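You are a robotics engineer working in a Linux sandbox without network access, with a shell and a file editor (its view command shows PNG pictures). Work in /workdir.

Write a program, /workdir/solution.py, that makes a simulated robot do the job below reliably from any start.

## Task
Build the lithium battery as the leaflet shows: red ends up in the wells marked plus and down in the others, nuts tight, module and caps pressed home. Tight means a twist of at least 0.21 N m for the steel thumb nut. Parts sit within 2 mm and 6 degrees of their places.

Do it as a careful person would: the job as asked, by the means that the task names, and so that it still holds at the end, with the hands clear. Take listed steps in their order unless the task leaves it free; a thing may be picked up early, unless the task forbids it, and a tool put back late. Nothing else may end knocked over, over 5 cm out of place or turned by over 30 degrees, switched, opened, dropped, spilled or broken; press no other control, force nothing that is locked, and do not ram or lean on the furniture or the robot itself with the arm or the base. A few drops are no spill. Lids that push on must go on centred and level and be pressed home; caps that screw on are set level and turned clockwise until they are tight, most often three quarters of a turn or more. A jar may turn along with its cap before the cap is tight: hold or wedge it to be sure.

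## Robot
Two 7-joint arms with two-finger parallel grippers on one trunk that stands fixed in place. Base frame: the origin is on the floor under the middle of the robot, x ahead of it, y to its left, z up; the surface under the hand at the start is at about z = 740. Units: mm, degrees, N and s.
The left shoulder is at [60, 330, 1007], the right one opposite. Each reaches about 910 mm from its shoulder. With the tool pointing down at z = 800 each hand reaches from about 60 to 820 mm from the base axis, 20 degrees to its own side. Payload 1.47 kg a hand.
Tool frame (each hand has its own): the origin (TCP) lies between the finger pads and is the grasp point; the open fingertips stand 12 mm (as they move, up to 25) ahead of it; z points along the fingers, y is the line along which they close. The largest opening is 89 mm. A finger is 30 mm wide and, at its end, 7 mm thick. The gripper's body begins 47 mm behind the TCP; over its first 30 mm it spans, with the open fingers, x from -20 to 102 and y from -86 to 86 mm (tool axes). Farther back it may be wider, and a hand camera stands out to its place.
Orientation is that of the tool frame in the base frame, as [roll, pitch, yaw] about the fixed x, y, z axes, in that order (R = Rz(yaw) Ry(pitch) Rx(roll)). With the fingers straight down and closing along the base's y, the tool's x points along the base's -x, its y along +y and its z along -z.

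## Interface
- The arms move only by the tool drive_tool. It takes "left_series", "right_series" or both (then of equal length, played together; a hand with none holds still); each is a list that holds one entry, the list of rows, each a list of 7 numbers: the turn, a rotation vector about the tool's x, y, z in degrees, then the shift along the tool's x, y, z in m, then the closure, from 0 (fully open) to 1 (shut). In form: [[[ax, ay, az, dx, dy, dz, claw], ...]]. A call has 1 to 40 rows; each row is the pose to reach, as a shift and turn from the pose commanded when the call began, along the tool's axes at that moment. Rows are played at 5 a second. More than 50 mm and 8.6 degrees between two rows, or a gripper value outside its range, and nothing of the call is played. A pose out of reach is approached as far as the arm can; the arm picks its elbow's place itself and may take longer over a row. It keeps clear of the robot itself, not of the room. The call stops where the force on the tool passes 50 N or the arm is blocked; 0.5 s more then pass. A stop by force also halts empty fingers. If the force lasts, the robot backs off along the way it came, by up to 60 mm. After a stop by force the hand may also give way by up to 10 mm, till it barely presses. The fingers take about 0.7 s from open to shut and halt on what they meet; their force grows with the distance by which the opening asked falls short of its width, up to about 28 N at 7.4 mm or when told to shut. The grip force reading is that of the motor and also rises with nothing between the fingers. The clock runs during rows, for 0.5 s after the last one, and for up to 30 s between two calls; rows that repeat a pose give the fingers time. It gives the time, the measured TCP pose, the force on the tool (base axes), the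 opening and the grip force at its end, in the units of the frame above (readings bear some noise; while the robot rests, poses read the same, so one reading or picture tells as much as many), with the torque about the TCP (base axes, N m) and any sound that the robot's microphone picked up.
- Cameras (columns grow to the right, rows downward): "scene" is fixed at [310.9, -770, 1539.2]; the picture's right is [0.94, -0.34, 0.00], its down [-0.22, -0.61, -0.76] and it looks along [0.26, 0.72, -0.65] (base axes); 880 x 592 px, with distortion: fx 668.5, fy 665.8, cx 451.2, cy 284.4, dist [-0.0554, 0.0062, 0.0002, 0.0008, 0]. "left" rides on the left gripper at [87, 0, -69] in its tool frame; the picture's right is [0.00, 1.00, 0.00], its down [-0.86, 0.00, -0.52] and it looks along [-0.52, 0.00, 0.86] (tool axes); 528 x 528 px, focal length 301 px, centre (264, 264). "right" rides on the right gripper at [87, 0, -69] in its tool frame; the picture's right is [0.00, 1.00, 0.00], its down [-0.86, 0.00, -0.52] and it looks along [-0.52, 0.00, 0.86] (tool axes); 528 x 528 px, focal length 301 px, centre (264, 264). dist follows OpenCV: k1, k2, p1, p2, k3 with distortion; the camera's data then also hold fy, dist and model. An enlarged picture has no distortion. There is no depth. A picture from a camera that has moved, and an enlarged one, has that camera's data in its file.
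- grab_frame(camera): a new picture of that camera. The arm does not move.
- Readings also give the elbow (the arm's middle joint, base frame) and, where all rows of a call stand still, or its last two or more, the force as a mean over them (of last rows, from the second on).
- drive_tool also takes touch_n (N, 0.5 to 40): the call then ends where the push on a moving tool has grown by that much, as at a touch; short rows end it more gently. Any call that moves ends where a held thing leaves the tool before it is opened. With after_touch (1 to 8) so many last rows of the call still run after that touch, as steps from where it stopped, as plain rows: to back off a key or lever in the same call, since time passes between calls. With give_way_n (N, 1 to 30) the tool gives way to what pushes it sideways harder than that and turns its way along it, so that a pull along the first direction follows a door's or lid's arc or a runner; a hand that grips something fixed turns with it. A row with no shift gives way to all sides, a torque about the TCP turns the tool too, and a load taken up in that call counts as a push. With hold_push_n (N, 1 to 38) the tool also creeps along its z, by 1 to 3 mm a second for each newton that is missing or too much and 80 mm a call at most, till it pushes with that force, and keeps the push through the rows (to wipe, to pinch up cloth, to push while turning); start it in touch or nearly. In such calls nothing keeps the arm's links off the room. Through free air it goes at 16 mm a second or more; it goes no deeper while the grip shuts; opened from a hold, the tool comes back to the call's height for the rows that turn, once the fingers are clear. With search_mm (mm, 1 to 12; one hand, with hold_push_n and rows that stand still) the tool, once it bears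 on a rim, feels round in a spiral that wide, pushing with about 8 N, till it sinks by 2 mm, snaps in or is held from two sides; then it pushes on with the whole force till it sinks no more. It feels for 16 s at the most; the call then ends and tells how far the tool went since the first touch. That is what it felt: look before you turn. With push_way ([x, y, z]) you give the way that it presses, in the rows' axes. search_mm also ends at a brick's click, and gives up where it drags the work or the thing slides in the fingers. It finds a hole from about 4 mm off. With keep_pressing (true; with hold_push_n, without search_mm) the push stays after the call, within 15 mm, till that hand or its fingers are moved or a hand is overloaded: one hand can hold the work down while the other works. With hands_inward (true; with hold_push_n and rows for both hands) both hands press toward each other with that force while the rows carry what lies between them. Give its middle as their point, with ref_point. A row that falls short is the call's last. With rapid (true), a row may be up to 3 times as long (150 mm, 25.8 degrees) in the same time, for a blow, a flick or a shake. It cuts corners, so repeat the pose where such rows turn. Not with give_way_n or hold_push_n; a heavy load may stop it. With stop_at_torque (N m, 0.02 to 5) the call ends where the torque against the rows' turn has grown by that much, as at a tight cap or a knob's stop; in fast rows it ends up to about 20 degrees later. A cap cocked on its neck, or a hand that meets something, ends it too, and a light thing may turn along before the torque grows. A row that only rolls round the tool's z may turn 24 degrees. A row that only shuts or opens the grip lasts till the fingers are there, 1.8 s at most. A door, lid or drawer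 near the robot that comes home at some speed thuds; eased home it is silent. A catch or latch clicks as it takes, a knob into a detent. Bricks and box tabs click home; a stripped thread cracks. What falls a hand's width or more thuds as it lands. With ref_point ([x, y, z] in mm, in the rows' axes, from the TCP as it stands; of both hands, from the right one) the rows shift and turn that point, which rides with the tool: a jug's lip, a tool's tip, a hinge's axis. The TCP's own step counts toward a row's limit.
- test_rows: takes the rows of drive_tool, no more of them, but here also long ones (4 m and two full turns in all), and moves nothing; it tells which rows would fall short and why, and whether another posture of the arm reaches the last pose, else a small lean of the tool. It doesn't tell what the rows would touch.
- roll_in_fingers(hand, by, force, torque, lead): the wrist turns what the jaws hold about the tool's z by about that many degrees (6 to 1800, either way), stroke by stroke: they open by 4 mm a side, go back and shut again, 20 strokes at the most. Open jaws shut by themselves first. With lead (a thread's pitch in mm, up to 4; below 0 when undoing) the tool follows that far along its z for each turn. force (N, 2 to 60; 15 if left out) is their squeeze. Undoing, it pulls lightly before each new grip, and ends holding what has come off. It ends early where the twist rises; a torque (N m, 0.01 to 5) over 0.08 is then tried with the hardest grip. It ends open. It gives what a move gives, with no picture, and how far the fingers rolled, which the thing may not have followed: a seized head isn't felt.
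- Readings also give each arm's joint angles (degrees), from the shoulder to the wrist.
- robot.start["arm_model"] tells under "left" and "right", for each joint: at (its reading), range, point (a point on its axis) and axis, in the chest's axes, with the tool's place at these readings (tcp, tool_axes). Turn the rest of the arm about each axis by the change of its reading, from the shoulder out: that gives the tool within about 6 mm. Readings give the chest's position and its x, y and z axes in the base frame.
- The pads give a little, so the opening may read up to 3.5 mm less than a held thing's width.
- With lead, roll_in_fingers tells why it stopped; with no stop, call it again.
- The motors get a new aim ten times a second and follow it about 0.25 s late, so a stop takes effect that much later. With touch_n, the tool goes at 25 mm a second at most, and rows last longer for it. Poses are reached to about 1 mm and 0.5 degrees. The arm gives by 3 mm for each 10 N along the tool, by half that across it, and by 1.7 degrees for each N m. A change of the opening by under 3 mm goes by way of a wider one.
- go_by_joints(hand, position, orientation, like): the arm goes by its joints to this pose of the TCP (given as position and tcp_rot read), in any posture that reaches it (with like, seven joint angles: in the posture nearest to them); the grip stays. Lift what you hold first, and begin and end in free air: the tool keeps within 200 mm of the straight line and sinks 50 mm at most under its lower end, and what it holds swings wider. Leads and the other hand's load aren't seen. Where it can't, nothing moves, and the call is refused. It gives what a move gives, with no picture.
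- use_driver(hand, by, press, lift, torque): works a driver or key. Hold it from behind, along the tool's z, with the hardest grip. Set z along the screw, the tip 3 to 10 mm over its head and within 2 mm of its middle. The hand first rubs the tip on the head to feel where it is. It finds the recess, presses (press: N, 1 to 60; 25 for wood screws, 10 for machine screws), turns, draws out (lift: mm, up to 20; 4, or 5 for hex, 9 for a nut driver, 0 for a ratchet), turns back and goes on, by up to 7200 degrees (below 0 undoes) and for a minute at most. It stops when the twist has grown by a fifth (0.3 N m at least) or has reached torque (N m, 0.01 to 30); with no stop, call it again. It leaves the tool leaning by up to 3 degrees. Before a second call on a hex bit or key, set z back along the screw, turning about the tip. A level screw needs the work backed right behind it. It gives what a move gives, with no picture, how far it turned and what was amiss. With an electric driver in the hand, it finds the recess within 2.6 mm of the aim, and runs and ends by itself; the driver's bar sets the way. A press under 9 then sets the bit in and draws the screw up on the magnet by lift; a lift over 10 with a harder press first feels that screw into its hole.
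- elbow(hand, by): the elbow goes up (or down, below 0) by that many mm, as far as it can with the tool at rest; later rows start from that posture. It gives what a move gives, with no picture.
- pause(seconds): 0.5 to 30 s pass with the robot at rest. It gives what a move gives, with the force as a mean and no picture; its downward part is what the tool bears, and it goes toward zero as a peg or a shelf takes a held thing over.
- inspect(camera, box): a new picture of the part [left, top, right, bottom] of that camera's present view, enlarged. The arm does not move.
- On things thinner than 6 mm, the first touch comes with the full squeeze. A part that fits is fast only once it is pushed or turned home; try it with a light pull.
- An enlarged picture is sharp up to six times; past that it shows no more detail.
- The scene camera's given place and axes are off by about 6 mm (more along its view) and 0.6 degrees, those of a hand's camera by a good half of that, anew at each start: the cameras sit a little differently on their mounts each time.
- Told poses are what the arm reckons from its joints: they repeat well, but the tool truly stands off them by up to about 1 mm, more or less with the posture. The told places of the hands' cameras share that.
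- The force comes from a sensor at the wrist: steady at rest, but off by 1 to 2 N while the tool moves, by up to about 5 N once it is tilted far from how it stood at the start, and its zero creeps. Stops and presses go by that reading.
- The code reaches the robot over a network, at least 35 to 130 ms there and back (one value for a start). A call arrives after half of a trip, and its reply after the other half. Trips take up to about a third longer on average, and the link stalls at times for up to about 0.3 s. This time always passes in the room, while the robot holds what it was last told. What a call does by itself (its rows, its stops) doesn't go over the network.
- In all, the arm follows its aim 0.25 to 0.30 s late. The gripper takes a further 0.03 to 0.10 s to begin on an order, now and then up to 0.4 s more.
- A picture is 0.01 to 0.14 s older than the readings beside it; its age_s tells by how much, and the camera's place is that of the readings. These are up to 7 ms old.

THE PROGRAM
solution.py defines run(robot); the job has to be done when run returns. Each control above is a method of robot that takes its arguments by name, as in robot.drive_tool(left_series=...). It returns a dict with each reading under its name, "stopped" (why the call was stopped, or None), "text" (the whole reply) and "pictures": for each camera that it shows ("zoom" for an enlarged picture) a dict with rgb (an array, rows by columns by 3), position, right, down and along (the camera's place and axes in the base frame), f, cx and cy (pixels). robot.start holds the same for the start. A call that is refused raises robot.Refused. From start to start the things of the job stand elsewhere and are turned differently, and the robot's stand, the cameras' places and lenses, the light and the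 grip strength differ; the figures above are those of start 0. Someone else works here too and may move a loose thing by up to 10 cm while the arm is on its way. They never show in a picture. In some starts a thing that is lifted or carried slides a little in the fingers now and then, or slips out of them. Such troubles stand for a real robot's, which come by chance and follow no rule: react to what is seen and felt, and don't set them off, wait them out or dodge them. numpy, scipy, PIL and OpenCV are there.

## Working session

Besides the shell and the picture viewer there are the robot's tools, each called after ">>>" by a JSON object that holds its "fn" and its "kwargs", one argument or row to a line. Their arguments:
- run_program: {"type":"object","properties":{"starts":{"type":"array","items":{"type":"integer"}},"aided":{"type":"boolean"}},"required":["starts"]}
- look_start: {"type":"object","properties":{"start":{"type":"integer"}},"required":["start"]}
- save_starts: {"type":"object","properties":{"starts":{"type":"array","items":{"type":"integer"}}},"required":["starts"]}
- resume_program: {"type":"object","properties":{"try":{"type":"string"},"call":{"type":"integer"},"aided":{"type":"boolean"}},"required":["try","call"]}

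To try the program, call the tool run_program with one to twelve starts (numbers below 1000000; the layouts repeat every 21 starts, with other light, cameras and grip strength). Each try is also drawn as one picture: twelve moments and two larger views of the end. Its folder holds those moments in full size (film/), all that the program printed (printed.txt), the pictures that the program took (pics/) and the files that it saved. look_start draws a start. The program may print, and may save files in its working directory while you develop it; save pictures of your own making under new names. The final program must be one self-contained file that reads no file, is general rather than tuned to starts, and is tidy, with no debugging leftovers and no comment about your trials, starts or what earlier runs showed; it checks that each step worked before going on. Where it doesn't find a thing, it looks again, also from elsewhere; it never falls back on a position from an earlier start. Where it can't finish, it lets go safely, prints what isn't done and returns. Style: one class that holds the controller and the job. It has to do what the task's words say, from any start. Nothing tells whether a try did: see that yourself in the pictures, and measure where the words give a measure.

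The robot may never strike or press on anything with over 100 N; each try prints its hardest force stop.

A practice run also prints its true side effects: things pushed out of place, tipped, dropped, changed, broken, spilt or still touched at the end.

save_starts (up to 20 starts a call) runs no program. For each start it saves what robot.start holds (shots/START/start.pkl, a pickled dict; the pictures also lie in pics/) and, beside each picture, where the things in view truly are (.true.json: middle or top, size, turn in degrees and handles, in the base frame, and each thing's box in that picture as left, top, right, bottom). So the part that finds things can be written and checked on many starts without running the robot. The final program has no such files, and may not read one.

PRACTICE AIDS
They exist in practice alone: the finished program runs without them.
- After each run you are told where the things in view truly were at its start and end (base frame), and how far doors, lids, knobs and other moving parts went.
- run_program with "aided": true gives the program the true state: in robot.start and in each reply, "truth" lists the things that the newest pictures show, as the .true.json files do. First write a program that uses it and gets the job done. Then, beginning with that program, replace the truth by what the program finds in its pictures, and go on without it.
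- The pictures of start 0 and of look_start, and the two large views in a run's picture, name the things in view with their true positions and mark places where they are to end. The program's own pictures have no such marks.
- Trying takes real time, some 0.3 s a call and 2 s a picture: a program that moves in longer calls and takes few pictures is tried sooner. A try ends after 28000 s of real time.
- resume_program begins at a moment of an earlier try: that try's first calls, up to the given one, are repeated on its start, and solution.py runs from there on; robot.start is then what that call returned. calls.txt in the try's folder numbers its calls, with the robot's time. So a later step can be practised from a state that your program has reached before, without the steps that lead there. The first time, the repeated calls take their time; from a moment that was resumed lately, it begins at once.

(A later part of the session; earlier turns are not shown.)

>>> {"fn": "run_program", "kwargs": {
  "starts": [117,118,119,120,121,122,123,124,125],
  "aided": true
}}

```text
start 117: the program ran to its end; ended at 52 s after 44 calls; force stops 0; side effects: none; picture: runs/011_start117/film.png
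truly, at the start (base frame, mm): lithium cell middle [538.0, 372.0, 775.0], turned -75.0 degrees; lithium cell middle [360.0, 215.0, 786.0], turned -69.0 degrees; lithium cell middle [415.0, 162.0, 786.0], turned 25.0 degrees; lithium cell middle [481.0, 286.0, 786.0], turned -166.0 degrees; lithium cell middle [700.0, 102.0, 775.0], turned 40.0 degrees; lithium cell middle [481.0, 162.0, 786.0], turned 51.0 degrees; lithium cell middle [377.0, 281.0, 786.0], turned -163.0 degrees; lithium cell middle [547.0, 224.0, 786.0], turned 44.0 degrees; lithium cell middle [547.0, 162.0, 786.0], turned -51.0 degrees; lithium cell middle [597.0, 370.0, 775.0], turned 112.0 degrees; lithium cell middle [613.0, 224.0, 786.0], turned -3.0 degrees; lithium cell middle [674.0, 317.0, 786.0], turned 159.0 degrees; cell divider middle [520.0, -239.0, 784.0], turned 0.0 degrees; contact lid middle [425.0, -39.0, 765.0], turned -90.0 degrees; steel thumb nut middle [651.0, -305.0, 762.0], turned -91.0 degrees; steel thumb nut middle [499.0, -363.0, 762.0], turned -120.0 degrees
truly, at the end (base frame, mm): lithium cell middle [538.0, 372.0, 775.0], turned -75.0 degrees; lithium cell middle [360.0, 215.0, 786.0], turned -69.0 degrees; lithium cell middle [415.0, 162.0, 786.0], turned 25.0 degrees; lithium cell middle [481.0, 286.0, 786.0], turned -166.0 degrees; lithium cell middle [700.0, 102.0, 775.0], turned 40.0 degrees; lithium cell middle [481.0, 162.0, 786.0], turned 51.0 degrees; lithium cell middle [377.0, 281.0, 786.0], turned -163.0 degrees; lithium cell middle [547.0, 224.0, 786.0], turned 44.0 degrees; lithium cell middle [547.0, 162.0, 786.0], turned -51.0 degrees; lithium cell middle [597.0, 370.0, 775.0], turned 112.0 degrees; lithium cell middle [613.0, 224.0, 786.0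], turned -3.0 degrees; lithium cell middle [674.0, 317.0, 786.0], turned 159.0 degrees; cell divider middle [520.0, -239.0, 784.0], turned 0.0 degrees; contact lid middle [425.0, -39.0, 765.0], turned -90.0 degrees; steel thumb nut middle [651.0, -305.0, 762.0], turned -91.0 degrees; steel thumb nut middle [499.0, -363.0, 762.0], turned -120.0 degrees
[]

start 118: the program ran to its end; ended at 49 s after 44 calls; force stops 0; side effects: none; picture: runs/011_start118/film.png
truly, at the start (base frame, mm): lithium cell middle [473.0, 331.0, 786.0], turned 4.0 degrees; lithium cell middle [634.0, 427.0, 775.0], turned -78.0 degrees; lithium cell middle [515.0, 212.0, 786.0], turned 25.0 degrees; lithium cell middle [581.0, 336.0, 786.0], turned -166.0 degrees; lithium cell middle [571.0, 414.0, 775.0], turned 63.0 degrees; lithium cell middle [581.0, 212.0, 786.0], turned 51.0 degrees; lithium cell middle [797.0, 205.0, 775.0], turned -105.0 degrees; lithium cell middle [647.0, 274.0, 786.0], turned 44.0 degrees; lithium cell middle [647.0, 212.0, 786.0], turned -51.0 degrees; lithium cell middle [776.0, 406.0, 775.0], turned -99.0 degrees; lithium cell middle [713.0, 274.0, 786.0], turned -3.0 degrees; lithium cell middle [796.0, 23.0, 775.0], turned 125.0 degrees; cell divider middle [620.0, -189.0, 784.0], turned 0.0 degrees; contact lid middle [525.0, 11.0, 765.0], turned -90.0 degrees; steel thumb nut middle [449.0, -316.0, 762.0], turned 14.0 degrees; steel thumb nut middle [628.0, -266.0, 762.0], turned 79.0 degrees
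truly, at the end (base frame, mm): lithium cell middle [473.0, 331.0, 786.0], turned 4.0 degrees; lithium cell middle [634.0, 427.0, 775.0], turned -78.0 degrees; lithium cell middle [515.0, 212.0, 786.0], turned 25.0 degrees; lithium cell middle [581.0, 336.0, 786.0], turned -166.0 degrees; lithium cell middle [571.0, 414.0, 775.0], turned 63.0 degrees; lithium cell middle [581.0, 212.0, 786.0], turned 51.0 degrees; lithium cell middle [797.0, 205.0, 775.0], turned -105.0 degrees; lithium cell middle [647.0, 274.0, 786.0], turned 44.0 degrees; lithium cell middle [647.0, 212.0, 786.0], turned -51.0 degrees; lithium cell middle [776.0, 406.0, 775.0], turned -99.0 degrees; lithium cell middle [713.0, 274.0, 786.0], turned -3.0 degrees; lithium cell middle [796.0, 23.0, 775.0], turned 125.0 degrees; cell divider middle [620.0, -189.0, 784.0], turned 0.0 degrees; contact lid middle [525.0, 11.0, 765.0], turned -90.0 degrees; steel thumb nut middle [449.0, -316.0, 762.0], turned 14.0 degrees; steel thumb nut middle [628.0, -266.0, 762.0], turned 79.0 degrees
[]

start 119: the program ran to its end; ended at 49 s after 44 calls; force stops 0; side effects: none; picture: runs/011_start119/film.png
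truly, at the start (base frame, mm): lithium cell middle [279.0, 346.0, 775.0], turned 71.0 degrees; lithium cell middle [254.0, 272.0, 786.0], turned -94.0 degrees; lithium cell middle [315.0, 162.0, 786.0], turned 25.0 degrees; lithium cell middle [381.0, 286.0, 786.0], turned -166.0 degrees; lithium cell middle [608.0, 211.0, 775.0], turned -161.0 degrees; lithium cell middle [381.0, 162.0, 786.0], turned 51.0 degrees; lithium cell middle [485.0, 353.0, 775.0], turned 20.0 degrees; lithium cell middle [447.0, 224.0, 786.0], turned 44.0 degrees; lithium cell middle [447.0, 162.0, 786.0], turned -51.0 degrees; lithium cell middle [551.0, 284.0, 786.0], turned -21.0 degrees; lithium cell middle [513.0, 224.0, 786.0], turned -3.0 degrees; lithium cell middle [608.0, -17.0, 775.0], turned 142.0 degrees; cell divider middle [420.0, -239.0, 784.0], turned 0.0 degrees; contact lid middle [325.0, -39.0, 765.0], turned -90.0 degrees; steel thumb nut middle [591.0, -78.0, 753.0], turned -71.0 degrees; steel thumb nut middle [394.0, -417.0, 754.0], turned -179.0 degrees
truly, at the end (base frame, mm): lithium cell middle [279.0, 346.0, 775.0], turned 71.0 degrees; lithium cell middle [254.0, 272.0, 786.0], turned -94.0 degrees; lithium cell middle [315.0, 162.0, 786.0], turned 25.0 degrees; lithium cell middle [381.0, 286.0, 786.0], turned -166.0 degrees; lithium cell middle [608.0, 211.0, 775.0], turned -161.0 degrees; lithium cell middle [381.0, 162.0, 786.0], turned 51.0 degrees; lithium cell middle [485.0, 353.0, 775.0], turned 20.0 degrees; lithium cell middle [447.0, 224.0, 786.0], turned 44.0 degrees; lithium cell middle [447.0, 162.0, 786.0], turned -51.0 degrees; lithium cell middle [551.0, 284.0, 786.0], turned -21.0 degrees; lithium cell middle [513.0, 224.0, 786.0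], turned -3.0 degrees; lithium cell middle [608.0, -17.0, 775.0], turned 142.0 degrees; cell divider middle [420.0, -239.0, 784.0], turned 0.0 degrees; contact lid middle [325.0, -39.0, 765.0], turned -90.0 degrees; steel thumb nut middle [591.0, -78.0, 753.0], turned -71.0 degrees; steel thumb nut middle [394.0, -417.0, 754.0], turned -179.0 degrees
[]

start 120: the program ran to its end; ended at 51 s after 44 calls; force stops 0; side effects: none; picture: runs/011_start120/film.png
truly, at the start (base frame, mm): lithium cell middle [739.0, 392.0, 775.0], turned 133.0 degrees; lithium cell middle [842.0, 210.0, 756.0], turned 89.0 degrees; lithium cell middle [515.0, 212.0, 786.0], turned 25.0 degrees; lithium cell middle [581.0, 336.0, 786.0], turned -166.0 degrees; lithium cell middle [760.0, 276.0, 786.0], turned -95.0 degrees; lithium cell middle [581.0, 212.0, 786.0], turned 51.0 degrees; lithium cell middle [605.0, 418.0, 775.0], turned -153.0 degrees; lithium cell middle [647.0, 274.0, 786.0], turned 44.0 degrees; lithium cell middle [647.0, 212.0, 786.0], turned -51.0 degrees; lithium cell middle [536.0, 443.0, 756.0], turned -1.0 degrees; lithium cell middle [713.0, 274.0, 786.0], turned -3.0 degrees; lithium cell middle [447.0, 301.0, 786.0], turned 77.0 degrees; cell divider middle [620.0, -189.0, 784.0], turned 0.0 degrees; contact lid middle [525.0, 11.0, 765.0], turned -90.0 degrees; steel thumb nut middle [508.0, -392.0, 751.0], turned -125.0 degrees; steel thumb nut middle [646.0, -253.0, 762.0], turned -154.0 degrees
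truly, at the end (base frame, mm): lithium cell middle [739.0, 392.0, 775.0], turned 133.0 degrees; lithium cell middle [842.0, 210.0, 756.0], turned 89.0 degrees; lithium cell middle [515.0, 212.0, 786.0], turned 25.0 degrees; lithium cell middle [581.0, 336.0, 786.0], turned -166.0 degrees; lithium cell middle [760.0, 276.0, 786.0], turned -95.0 degrees; lithium cell middle [581.0, 212.0, 786.0], turned 51.0 degrees; lithium cell middle [605.0, 418.0, 775.0], turned -153.0 degrees; lithium cell middle [647.0, 274.0, 786.0], turned 44.0 degrees; lithium cell middle [647.0, 212.0, 786.0], turned -51.0 degrees; lithium cell middle [536.0, 443.0, 756.0], turned -1.0 degrees; lithium cell middle [713.0, 274.0, 786.0], turned -3.0 degrees; lithium cell middle [447.0, 301.0, 786.0], turned 77.0 degrees; cell divider middle [620.0, -189.0, 784.0], turned 0.0 degrees; contact lid middle [525.0, 11.0, 765.0], turned -90.0 degrees; steel thumb nut middle [508.0, -392.0, 751.0], turned -125.0 degrees; steel thumb nut middle [646.0, -253.0, 762.0], turned -154.0 degrees
[]

start 121: the program ran to its end; ended at 52 s after 44 calls; force stops 0; side effects: none; picture: runs/011_start121/film.png
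truly, at the start (base frame, mm): lithium cell middle [573.0, 242.0, 786.0], turned 34.0 degrees; lithium cell middle [269.0, 356.0, 775.0], turned -7.0 degrees; lithium cell middle [315.0, 162.0, 786.0], turned 25.0 degrees; lithium cell middle [381.0, 286.0, 786.0], turned -166.0 degrees; lithium cell middle [384.0, 363.0, 775.0], turned -127.0 degrees; lithium cell middle [381.0, 162.0, 786.0], turned 51.0 degrees; lithium cell middle [504.0, 371.0, 775.0], turned 6.0 degrees; lithium cell middle [447.0, 224.0, 786.0], turned 44.0 degrees; lithium cell middle [447.0, 162.0, 786.0], turned -51.0 degrees; lithium cell middle [597.0, 154.0, 775.0], turned 152.0 degrees; lithium cell middle [513.0, 224.0, 786.0], turned -3.0 degrees; lithium cell middle [253.0, 170.0, 786.0], turned 5.0 degrees; cell divider middle [420.0, -239.0, 784.0], turned 0.0 degrees; contact lid middle [325.0, -39.0, 765.0], turned -90.0 degrees; steel thumb nut middle [228.0, -153.0, 751.0], turned 117.0 degrees; steel thumb nut middle [291.0, -417.0, 751.0], turned 51.0 degrees
truly, at the end (base frame, mm): lithium cell middle [573.0, 242.0, 786.0], turned 34.0 degrees; lithium cell middle [269.0, 356.0, 775.0], turned -7.0 degrees; lithium cell middle [315.0, 162.0, 786.0], turned 25.0 degrees; lithium cell middle [381.0, 286.0, 786.0], turned -166.0 degrees; lithium cell middle [384.0, 363.0, 775.0], turned -127.0 degrees; lithium cell middle [381.0, 162.0, 786.0], turned 51.0 degrees; lithium cell middle [504.0, 371.0, 775.0], turned 6.0 degrees; lithium cell middle [447.0, 224.0, 786.0], turned 44.0 degrees; lithium cell middle [447.0, 162.0, 786.0], turned -51.0 degrees; lithium cell middle [597.0, 154.0, 775.0], turned 152.0 degrees; lithium cell middle [513.0, 224.0, 786.0], turned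 -3.0 degrees; lithium cell middle [253.0, 170.0, 786.0], turned 5.0 degrees; cell divider middle [420.0, -239.0, 784.0], turned 0.0 degrees; contact lid middle [325.0, -39.0, 765.0], turned -90.0 degrees; steel thumb nut middle [228.0, -153.0, 751.0], turned 117.0 degrees; steel thumb nut middle [291.0, -417.0, 751.0], turned 51.0 degrees
[]

start 122: the program ran to its end; ended at 48 s after 44 calls; force stops 0; side effects: none; picture: runs/011_start122/film.png
truly, at the start (base frame, mm): lithium cell middle [488.0, 391.0, 756.0], turned -2.0 degrees; lithium cell middle [685.0, 363.0, 775.0], turned 48.0 degrees; lithium cell middle [515.0, 162.0, 786.0], turned 25.0 degrees; lithium cell middle [581.0, 286.0, 786.0], turned -166.0 degrees; lithium cell middle [581.0, 224.0, 786.0], turned -137.0 degrees; lithium cell middle [581.0, 162.0, 786.0], turned 51.0 degrees; lithium cell middle [680.0, 306.0, 786.0], turned 102.0 degrees; lithium cell middle [647.0, 224.0, 786.0], turned 44.0 degrees; lithium cell middle [647.0, 162.0, 786.0], turned -51.0 degrees; lithium cell middle [574.0, 342.0, 775.0], turned 94.0 degrees; lithium cell middle [713.0, 224.0, 786.0], turned -3.0 degrees; lithium cell middle [455.0, 174.0, 786.0], turned 57.0 degrees; cell divider middle [620.0, -239.0, 784.0], turned 0.0 degrees; contact lid middle [497.0, -36.0, 765.0], turned -77.0 degrees; steel thumb nut middle [795.0, -128.0, 751.0], turned -72.0 degrees; steel thumb nut middle [496.0, -433.0, 751.0], turned 20.0 degrees
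truly, at the end (base frame, mm): lithium cell middle [488.0, 391.0, 756.0], turned -2.0 degrees; lithium cell middle [685.0, 363.0, 775.0], turned 48.0 degrees; lithium cell middle [515.0, 162.0, 786.0], turned 25.0 degrees; lithium cell middle [581.0, 286.0, 786.0], turned -166.0 degrees; lithium cell middle [581.0, 224.0, 786.0], turned -137.0 degrees; lithium cell middle [581.0, 162.0, 786.0], turned 51.0 degrees; lithium cell middle [680.0, 306.0, 786.0], turned 102.0 degrees; lithium cell middle [647.0, 224.0, 786.0], turned 44.0 degrees; lithium cell middle [647.0, 162.0, 786.0], turned -51.0 degrees; lithium cell middle [574.0, 342.0, 775.0], turned 94.0 degrees; lithium cell middle [713.0, 224.0, 786.0], turned -3.0 degrees; lithium cell middle [455.0, 174.0, 786.0], turned 57.0 degrees; cell divider middle [620.0, -239.0, 784.0], turned 0.0 degrees; contact lid middle [497.0, -36.0, 765.0], turned -77.0 degrees; steel thumb nut middle [496.0, -433.0, 751.0], turned 20.0 degrees; balancer module middle [650.0, -463.0, 753.0], turned -6.0 degrees
[]

start 123: the program ran to its end; ended at 52 s after 44 calls; force stops 0; side effects: none; picture: runs/011_start123/film.png
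truly, at the start (base frame, mm): lithium cell middle [316.0, 285.0, 775.0], turned -1.0 degrees; lithium cell middle [699.0, 98.0, 775.0], turned -78.0 degrees; lithium cell middle [415.0, 212.0, 786.0], turned 25.0 degrees; lithium cell middle [481.0, 336.0, 786.0], turned -166.0 degrees; lithium cell middle [699.0, 157.0, 775.0], turned 24.0 degrees; lithium cell middle [481.0, 212.0, 786.0], turned 51.0 degrees; lithium cell middle [445.0, 400.0, 775.0], turned 46.0 degrees; lithium cell middle [547.0, 274.0, 786.0], turned 44.0 degrees; lithium cell middle [547.0, 212.0, 786.0], turned -51.0 degrees; lithium cell middle [737.0, 301.0, 756.0], turned 91.0 degrees; lithium cell middle [613.0, 274.0, 786.0], turned -3.0 degrees; lithium cell middle [475.0, 149.0, 786.0], turned -59.0 degrees; cell divider middle [520.0, -189.0, 784.0], turned 0.0 degrees; contact lid middle [357.0, 11.0, 765.0], turned -91.0 degrees; steel thumb nut middle [516.0, -365.0, 754.0], turned -179.0 degrees; steel thumb nut middle [708.0, -190.0, 751.0], turned 25.0 degrees
truly, at the end (base frame, mm): lithium cell middle [316.0, 285.0, 775.0], turned -1.0 degrees; lithium cell middle [699.0, 98.0, 775.0], turned -78.0 degrees; lithium cell middle [415.0, 212.0, 786.0], turned 25.0 degrees; lithium cell middle [481.0, 336.0, 786.0], turned -166.0 degrees; lithium cell middle [699.0, 157.0, 775.0], turned 24.0 degrees; lithium cell middle [481.0, 212.0, 786.0], turned 51.0 degrees; lithium cell middle [445.0, 400.0, 775.0], turned 46.0 degrees; lithium cell middle [547.0, 274.0, 786.0], turned 44.0 degrees; lithium cell middle [547.0, 212.0, 786.0], turned -51.0 degrees; lithium cell middle [737.0, 301.0, 756.0], turned 91.0 degrees; lithium cell middle [613.0, 274.0, 786.0], turned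 -3.0 degrees; lithium cell middle [475.0, 149.0, 786.0], turned -59.0 degrees; cell divider middle [520.0, -189.0, 784.0], turned 0.0 degrees; contact lid middle [357.0, 11.0, 765.0], turned -91.0 degrees; steel thumb nut middle [516.0, -365.0, 754.0], turned -179.0 degrees; balancer module middle [606.0, -248.0, 766.0], turned 98.0 degrees
[]

start 124: the program ran to its end; ended at 52 s after 44 calls; force stops 0; side effects: none; picture: runs/011_start124/film.png
truly, at the start (base frame, mm): lithium cell middle [642.0, 370.0, 775.0], turned -14.0 degrees; lithium cell middle [499.0, 379.0, 775.0], turned -85.0 degrees; lithium cell middle [465.0, 162.0, 786.0], turned 25.0 degrees; lithium cell middle [531.0, 286.0, 786.0], turned -166.0 degrees; lithium cell middle [760.0, 35.0, 775.0], turned -53.0 degrees; lithium cell middle [531.0, 162.0, 786.0], turned 51.0 degrees; lithium cell middle [797.0, 247.0, 756.0], turned 91.0 degrees; lithium cell middle [597.0, 224.0, 786.0], turned 44.0 degrees; lithium cell middle [597.0, 162.0, 786.0], turned -51.0 degrees; lithium cell middle [421.0, 278.0, 786.0], turned 78.0 degrees; lithium cell middle [663.0, 224.0, 786.0], turned -3.0 degrees; lithium cell middle [752.0, -44.0, 775.0], turned 148.0 degrees; cell divider middle [570.0, -239.0, 784.0], turned 0.0 degrees; contact lid middle [475.0, -39.0, 765.0], turned -90.0 degrees; steel thumb nut middle [700.0, -352.0, 762.0], turned -45.0 degrees; steel thumb nut middle [613.0, -426.0, 751.0], turned 104.0 degrees
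truly, at the end (base frame, mm): lithium cell middle [642.0, 370.0, 775.0], turned -14.0 degrees; lithium cell middle [499.0, 379.0, 775.0], turned -85.0 degrees; lithium cell middle [465.0, 162.0, 786.0], turned 25.0 degrees; lithium cell middle [531.0, 286.0, 786.0], turned -166.0 degrees; lithium cell middle [760.0, 35.0, 775.0], turned -53.0 degrees; lithium cell middle [531.0, 162.0, 786.0], turned 51.0 degrees; lithium cell middle [797.0, 247.0, 756.0], turned 91.0 degrees; lithium cell middle [597.0, 224.0, 786.0], turned 44.0 degrees; lithium cell middle [597.0, 162.0, 786.0], turned -51.0 degrees; lithium cell middle [421.0, 278.0, 786.0], turned 78.0 degrees; lithium cell middle [663.0, 224.0, 786.0], turned -3.0 degrees; lithium cell middle [752.0, -44.0, 775.0], turned 148.0 degrees; cell divider middle [570.0, -239.0, 784.0], turned 0.0 degrees; contact lid middle [475.0, -39.0, 765.0], turned -90.0 degrees; steel thumb nut middle [700.0, -352.0, 762.0], turned -45.0 degrees; steel thumb nut middle [613.0, -426.0, 751.0], turned 104.0 degrees
[]

start 125: the program ran to its end; ended at 51 s after 44 calls; force stops 0; side effects: none; picture: runs/011_start125/film.png
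truly, at the start (base frame, mm): lithium cell middle [536.0, 476.0, 775.0], turned -101.0 degrees; lithium cell middle [438.0, 352.0, 786.0], turned 21.0 degrees; lithium cell middle [465.0, 262.0, 786.0], turned 25.0 degrees; lithium cell middle [531.0, 386.0, 786.0], turned -166.0 degrees; lithium cell middle [474.0, 453.0, 775.0], turned -126.0 degrees; lithium cell middle [531.0, 262.0, 786.0], turned 51.0 degrees; lithium cell middle [707.0, 259.0, 786.0], turned -109.0 degrees; lithium cell middle [597.0, 324.0, 786.0], turned 44.0 degrees; lithium cell middle [597.0, 262.0, 786.0], turned -51.0 degrees; lithium cell middle [722.0, 463.0, 775.0], turned -76.0 degrees; lithium cell middle [663.0, 324.0, 786.0], turned -3.0 degrees; lithium cell middle [416.0, 445.0, 775.0], turned 49.0 degrees; cell divider middle [570.0, -139.0, 784.0], turned 0.0 degrees; contact lid middle [475.0, 61.0, 765.0], turned -90.0 degrees; steel thumb nut middle [421.0, -140.0, 762.0], turned 9.0 degrees; steel thumb nut middle [611.0, -181.0, 762.0], turned -68.0 degrees
truly, at the end (base frame, mm): lithium cell middle [536.0, 476.0, 775.0], turned -101.0 degrees; lithium cell middle [438.0, 352.0, 786.0], turned 21.0 degrees; lithium cell middle [465.0, 262.0, 786.0], turned 25.0 degrees; lithium cell middle [531.0, 386.0, 786.0], turned -166.0 degrees; lithium cell middle [474.0, 453.0, 775.0], turned -126.0 degrees; lithium cell middle [531.0, 262.0, 786.0], turned 51.0 degrees; lithium cell middle [707.0, 259.0, 786.0], turned -109.0 degrees; lithium cell middle [597.0, 324.0, 786.0], turned 44.0 degrees; lithium cell middle [597.0, 262.0, 786.0], turned -51.0 degrees; lithium cell middle [722.0, 463.0, 775.0], turned -76.0 degrees; lithium cell middle [663.0, 324.0, 786.0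], turned -3.0 degrees; lithium cell middle [416.0, 445.0, 775.0], turned 49.0 degrees; cell divider middle [570.0, -139.0, 784.0], turned 0.0 degrees; contact lid middle [475.0, 61.0, 765.0], turned -90.0 degrees; steel thumb nut middle [421.0, -140.0, 762.0], turned 9.0 degrees; steel thumb nut middle [611.0, -181.0, 762.0], turned -68.0 degrees
[]
```

```bash
cd /workdir; ls; wc -l dev/*.py
```

```text
dev
pics
runs
shots
solution.py
start0
view
   45 dev/base.py
   26 dev/geo.py
   48 dev/kin.py
   69 dev/meas.py
   35 dev/meas2.py
   22 dev/meas3.py
   15 dev/mont.py
   14 dev/p1.py
    7 dev/p2.py
   13 dev/p3.py
   13 dev/p4.py
   14 dev/p5.py
   13 dev/p6.py
   32 dev/p7.py
  366 total
```

```bash
cd /workdir; cat dev/base.py dev/kin.py dev/geo.py dev/mont.py
```

```text
import numpy as np, cv2, time, pickle
from scipy.spatial.transform import Rotation as Rot

def down(yaw=0.0, tilt=0.0):
    """yaw 0: camera toward the robot. tilt>0: camera side goes up."""
    return Rot.from_euler('z', yaw, degrees=True) * Rot.from_euler('y', 180, degrees=True) * Rot.from_euler('y', tilt, degrees=True)

class Dev:
    def __init__(s, robot):
        s.robot=robot; s.r=dict(robot.start); s.claw={'left':0,'right':0}; s.log=[]
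    def pose(s,h):
        return np.array(s.r[h+'_position'],float), Rot.from_euler('xyz', s.r[h+'_tcp_rot'], degrees=True)
    def rows(s,h,pts,step=45,astep=8):
        p0,R0=s.pose(h); rows=[]; p,R=p0,R0
        for q,Q in pts:
            q=np.array(q,float); rv=(R.inv()*Q).as_rotvec()
            n=max(1,int(np.ceil(max(np.linalg.norm(q-p)/step,np.degrees(np.linalg.norm(rv))/astep))))
            for k in range(1,n+1):
                Rk=R*Rot.from_rotvec(rv*k/n); pk=p+(q-p)*k/n
                rows.append(list((R0.inv()*Rk).as_rotvec(degrees=True))+list(R0.inv().apply(pk-p0)/1000)+[s.claw[h]])
            p,R=q,Q
        return [[float(v) for v in r] for r in rows]
    def drive(s,h,rows,**k):
        r=s.robot.drive_tool(**{h+'_series':[rows]},**k); s.r.update(r); return r
    def go(s,h,p,R=None,step=45,**k):
        if R is None: R=s.pose(h)[1]
        r=s.drive(h,s.rows(h,[(p,R)],step),**k)
        q,Q=s.pose(h)
        print('go',h,np.round(p,1),'err',np.round(q-p,1),np.round((Q*R.inv()).as_rotvec(degrees=True),2),'F',r[h+'_ft_force'],r['stopped'] or '')
        return r
    def grip(s,h,c):
        s.claw[h]=c; r=s.drive(h,[[0,0,0,0,0,0,c]]); print('grip',c,r[h+'_finger_gap'],r[h+'_finger_force'],r['time_s']); return r
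    def keep(s,name,pic,h):
        d=dict(pic); d['name']=name; d['hand']=h; d['tcp']={k:(s.r[k+'_position'],s.r[k+'_tcp_rot']) for k in ('left','right')}
        cv2.imwrite(name+'.png',pic['rgb'][:,:,::-1]); d.pop('rgb'); s.log.append(d); pickle.dump(s.log,open('log.pkl','wb'))
        return pic
    def frame(s,h,name):
        return s.keep(name,s.robot.grab_frame(camera=h)['pictures'][h],h)
    def zoom(s,h,P,half,name):
        p,R=s.pose(h); c=p+R.apply([87,0,-69])
        ax=R.apply([[0,1,0],[-.8557,0,-.5174],[-.5174,0,.8557]]); v=ax@(np.array(P)-c)
        u=264+300.6*v[:2]/v[2]; w=300.6*half/v[2]
        box=[int(max(0,u[0]-w)),int(max(0,u[1]-w)),int(min(528,u[0]+w)),int(min(528,u[1]+w))]
        z=s.robot.inspect(camera=h,box=box); print(name,box,z['text'],z['pictures']['zoom']['rgb'].shape)
        return s.keep(name,z['pictures']['zoom'],h)
def turn(axis, deg):
    return Rot.from_rotvec(np.asarray(axis, float) * np.radians(deg)).as_matrix()
class Arm:
    def __init__(s, m, chest):
        s.at=np.array(m['at']); s.lim=np.array(m['range']); s.pt=np.array(m['point'])+chest; s.ax=np.array(m['axis']); s.ax/=np.linalg.norm(s.ax,axis=1)[:,None]
        s.tcp=np.array(m['tcp'])+chest; s.R=Rot.from_matrix(np.array(m['tool_axes']).T).as_matrix()
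        s.side=np.sign(s.pt[0,1])
    def fk(s,q):
        Rs=Rot.from_rotvec(s.ax*np.radians(q-s.at)[:,None]).as_matrix()
        R=np.eye(3); t=np.zeros(3); P=np.zeros((7,3)); A=np.zeros((7,3))
        for i in range(7):
            P[i]=R@s.pt[i]+t; A[i]=R@s.ax[i]
            R=R@Rs[i]; t=P[i]-R@s.pt[i]
        return R@s.tcp+t,R@s.R,P,A
    def ik(s,p,R,seed=None):
        d=p-s.pt[0]
        q=np.array([-s.side*np.degrees(np.arctan2(d[1],d[0])),10,0,90,0,80,0.]) if seed is None else np.array(seed,float)
        if seed is None:
            E=s.fk(q)[1].T@R; q[6]=np.degrees(np.arctan2(E[1,0]-E[0,1],E[0,0]+E[1,1]))*np.sign(s.ax[6]@s.R[:,2])
        free=[0,1,3,4,5,6]
        for it in range(40):
            t,Q,P,A=s.fk(q)
            e=np.r_[p-t,200*Rot.from_matrix(R@Q.T).as_rotvec()]
            if np.abs(e).max()<0.05: break
            J=np.c_[np.cross(A,t-P),200*A].T[:,free]
            dq=np.linalg.solve(J.T@J+100*np.eye(6),J.T@e); dq*=min(1,0.4/np.abs(dq).max())
            q[free]+=np.degrees(dq)
        else: return None
        q[6]=(q[6]+180)%360-180
        return q
class Dev2(Dev):
    def __init__(s,robot):
        Dev.__init__(s,robot); s.arm={h:Arm(robot.start['arm_model'][h],np.array([0,0,1007.])) for h in ('left','right')}
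    def jgo(s,h,p,R):
        p=np.array(p,float); q=s.arm[h].ik(p,R.as_matrix()); t=time.time(); t0=s.r['time_s']
        try: r=s.robot.go_by_joints(hand=h,position=p.tolist(),orientation=R.as_euler('xyz',degrees=True).tolist(),like=q.tolist())
        except s.robot.Refused as e: print('REFUSED',e,q); return
        s.r.update(r); a,Q=s.pose(h)
        print('jgo',h,p,'err',np.round(a-p,1),np.round((Q*R.inv()).as_rotvec(degrees=True),2),'q',np.round(q),'dq',np.round(np.array(r[h+'_joint angles'])-q,1),'dt %.1f real %.1f'%(r['time_s']-t0,time.time()-t),r['stopped'] or '')
        return r
    def show(s,h): print('   ',h,'J',s.r[h+'_joint angles'],'t',s.r['time_s'])
np.set_printoptions(suppress=True,precision=2,linewidth=200)
def ori(heading,tilt=0.0): return down(heading+180,tilt)
def viewpose(target,heading,tilt,slant,dist):
    """camera at dist from target; ray is slant degrees off vertical (camera displaced toward heading)."""
    R=ori(heading,tilt); a=np.radians(heading); s=np.radians(slant)
    c=np.array(target,float)+dist*np.array([np.cos(a)*np.sin(s),np.sin(a)*np.sin(s),np.cos(s)])
    return c-R.apply([87,0,-69]),R
import numpy as np, cv2, pickle
def ray(pic,uv):
    uv=np.array(uv,float).reshape(-1,2)
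    K=np.array([[pic['f'],0,pic['cx']],[0,pic.get('fy',pic['f']),pic['cy']],[0,0,1]])
    n=cv2.undistortPoints(uv[:,None],K,np.array(pic.get('dist',[0,0,0,0,0]),float)).reshape(-1,2)
    return n[:,:1]*pic['right']+n[:,1:]*pic['down']+pic['along']
def onz(pic,uv,z):
    d=ray(pic,uv); return pic['position']+d*((z-pic['position'][2])/d[:,2:])
def tri(obs):
    A=np.zeros((3,3));b=np.zeros(3)
    for pic,uv in obs:
        d=ray(pic,uv)[0]; d/=np.linalg.norm(d); M=np.eye(3)-np.outer(d,d); A+=M; b+=M@pic['position']
    return np.linalg.solve(A,b)
def start(i): return pickle.load(open(f'/workdir/shots/{i}/start.pkl','rb'))
def load(run):
    L=pickle.load(open(f'/workdir/runs/{run}/log.pkl','rb'))
    for d in L: d['rgb']=cv2.imread(f'/workdir/runs/{run}/'+d['name']+'.png')[:,:,::-1].copy()
    return L
def proj(d,P):
    P=P-d['position']; z=P@d['along']
    return np.stack([d['cx']+d['f']*(P@d['right'])/z, d['cy']+d.get('fy',d['f'])*(P@d['down'])/z],-1)
def ortho(d,x0,x1,y0,y1,z,s):
    """rows: x descending; cols: y descending"""
    X,Y=np.meshgrid(np.arange(x1,x0,-1/s),np.arange(y1,y0,-1/s),indexing='ij')
    uv=proj(d,np.stack([X,Y,np.full_like(X,z)],-1)).astype('f')
    return cv2.remap(d['rgb'],uv[...,0],uv[...,1],cv2.INTER_LINEAR)
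import sys, cv2, numpy as np
def mont(paths, cols, scale=1.0, labels=None):
    ims=[cv2.imread(p) if isinstance(p,str) else p for p in paths]
    ims=[cv2.resize(i,None,fx=scale,fy=scale,interpolation=cv2.INTER_AREA if scale<1 else cv2.INTER_CUBIC) for i in ims]
    h=max(i.shape[0] for i in ims); w=max(i.shape[1] for i in ims)
    rows=(len(ims)+cols-1)//cols
    out=np.zeros((rows*h,cols*w,3),np.uint8)
    for k,i in enumerate(ims):
        r,c=divmod(k,cols); out[r*h:r*h+i.shape[0],c*w:c*w+i.shape[1]]=i
        if labels: cv2.putText(out,str(labels[k]),(c*w+4,r*h+18),cv2.FONT_HERSHEY_SIMPLEX,0.6,(0,255,255),2)
    return out
if __name__=='__main__':
    out,cols,scale=sys.argv[1],int(sys.argv[2]),float(sys.argv[3])
    ps=sys.argv[4:]
    cv2.imwrite(out,mont(ps,cols,scale,[p.split('/')[-1][:-4] for p in ps]))
```

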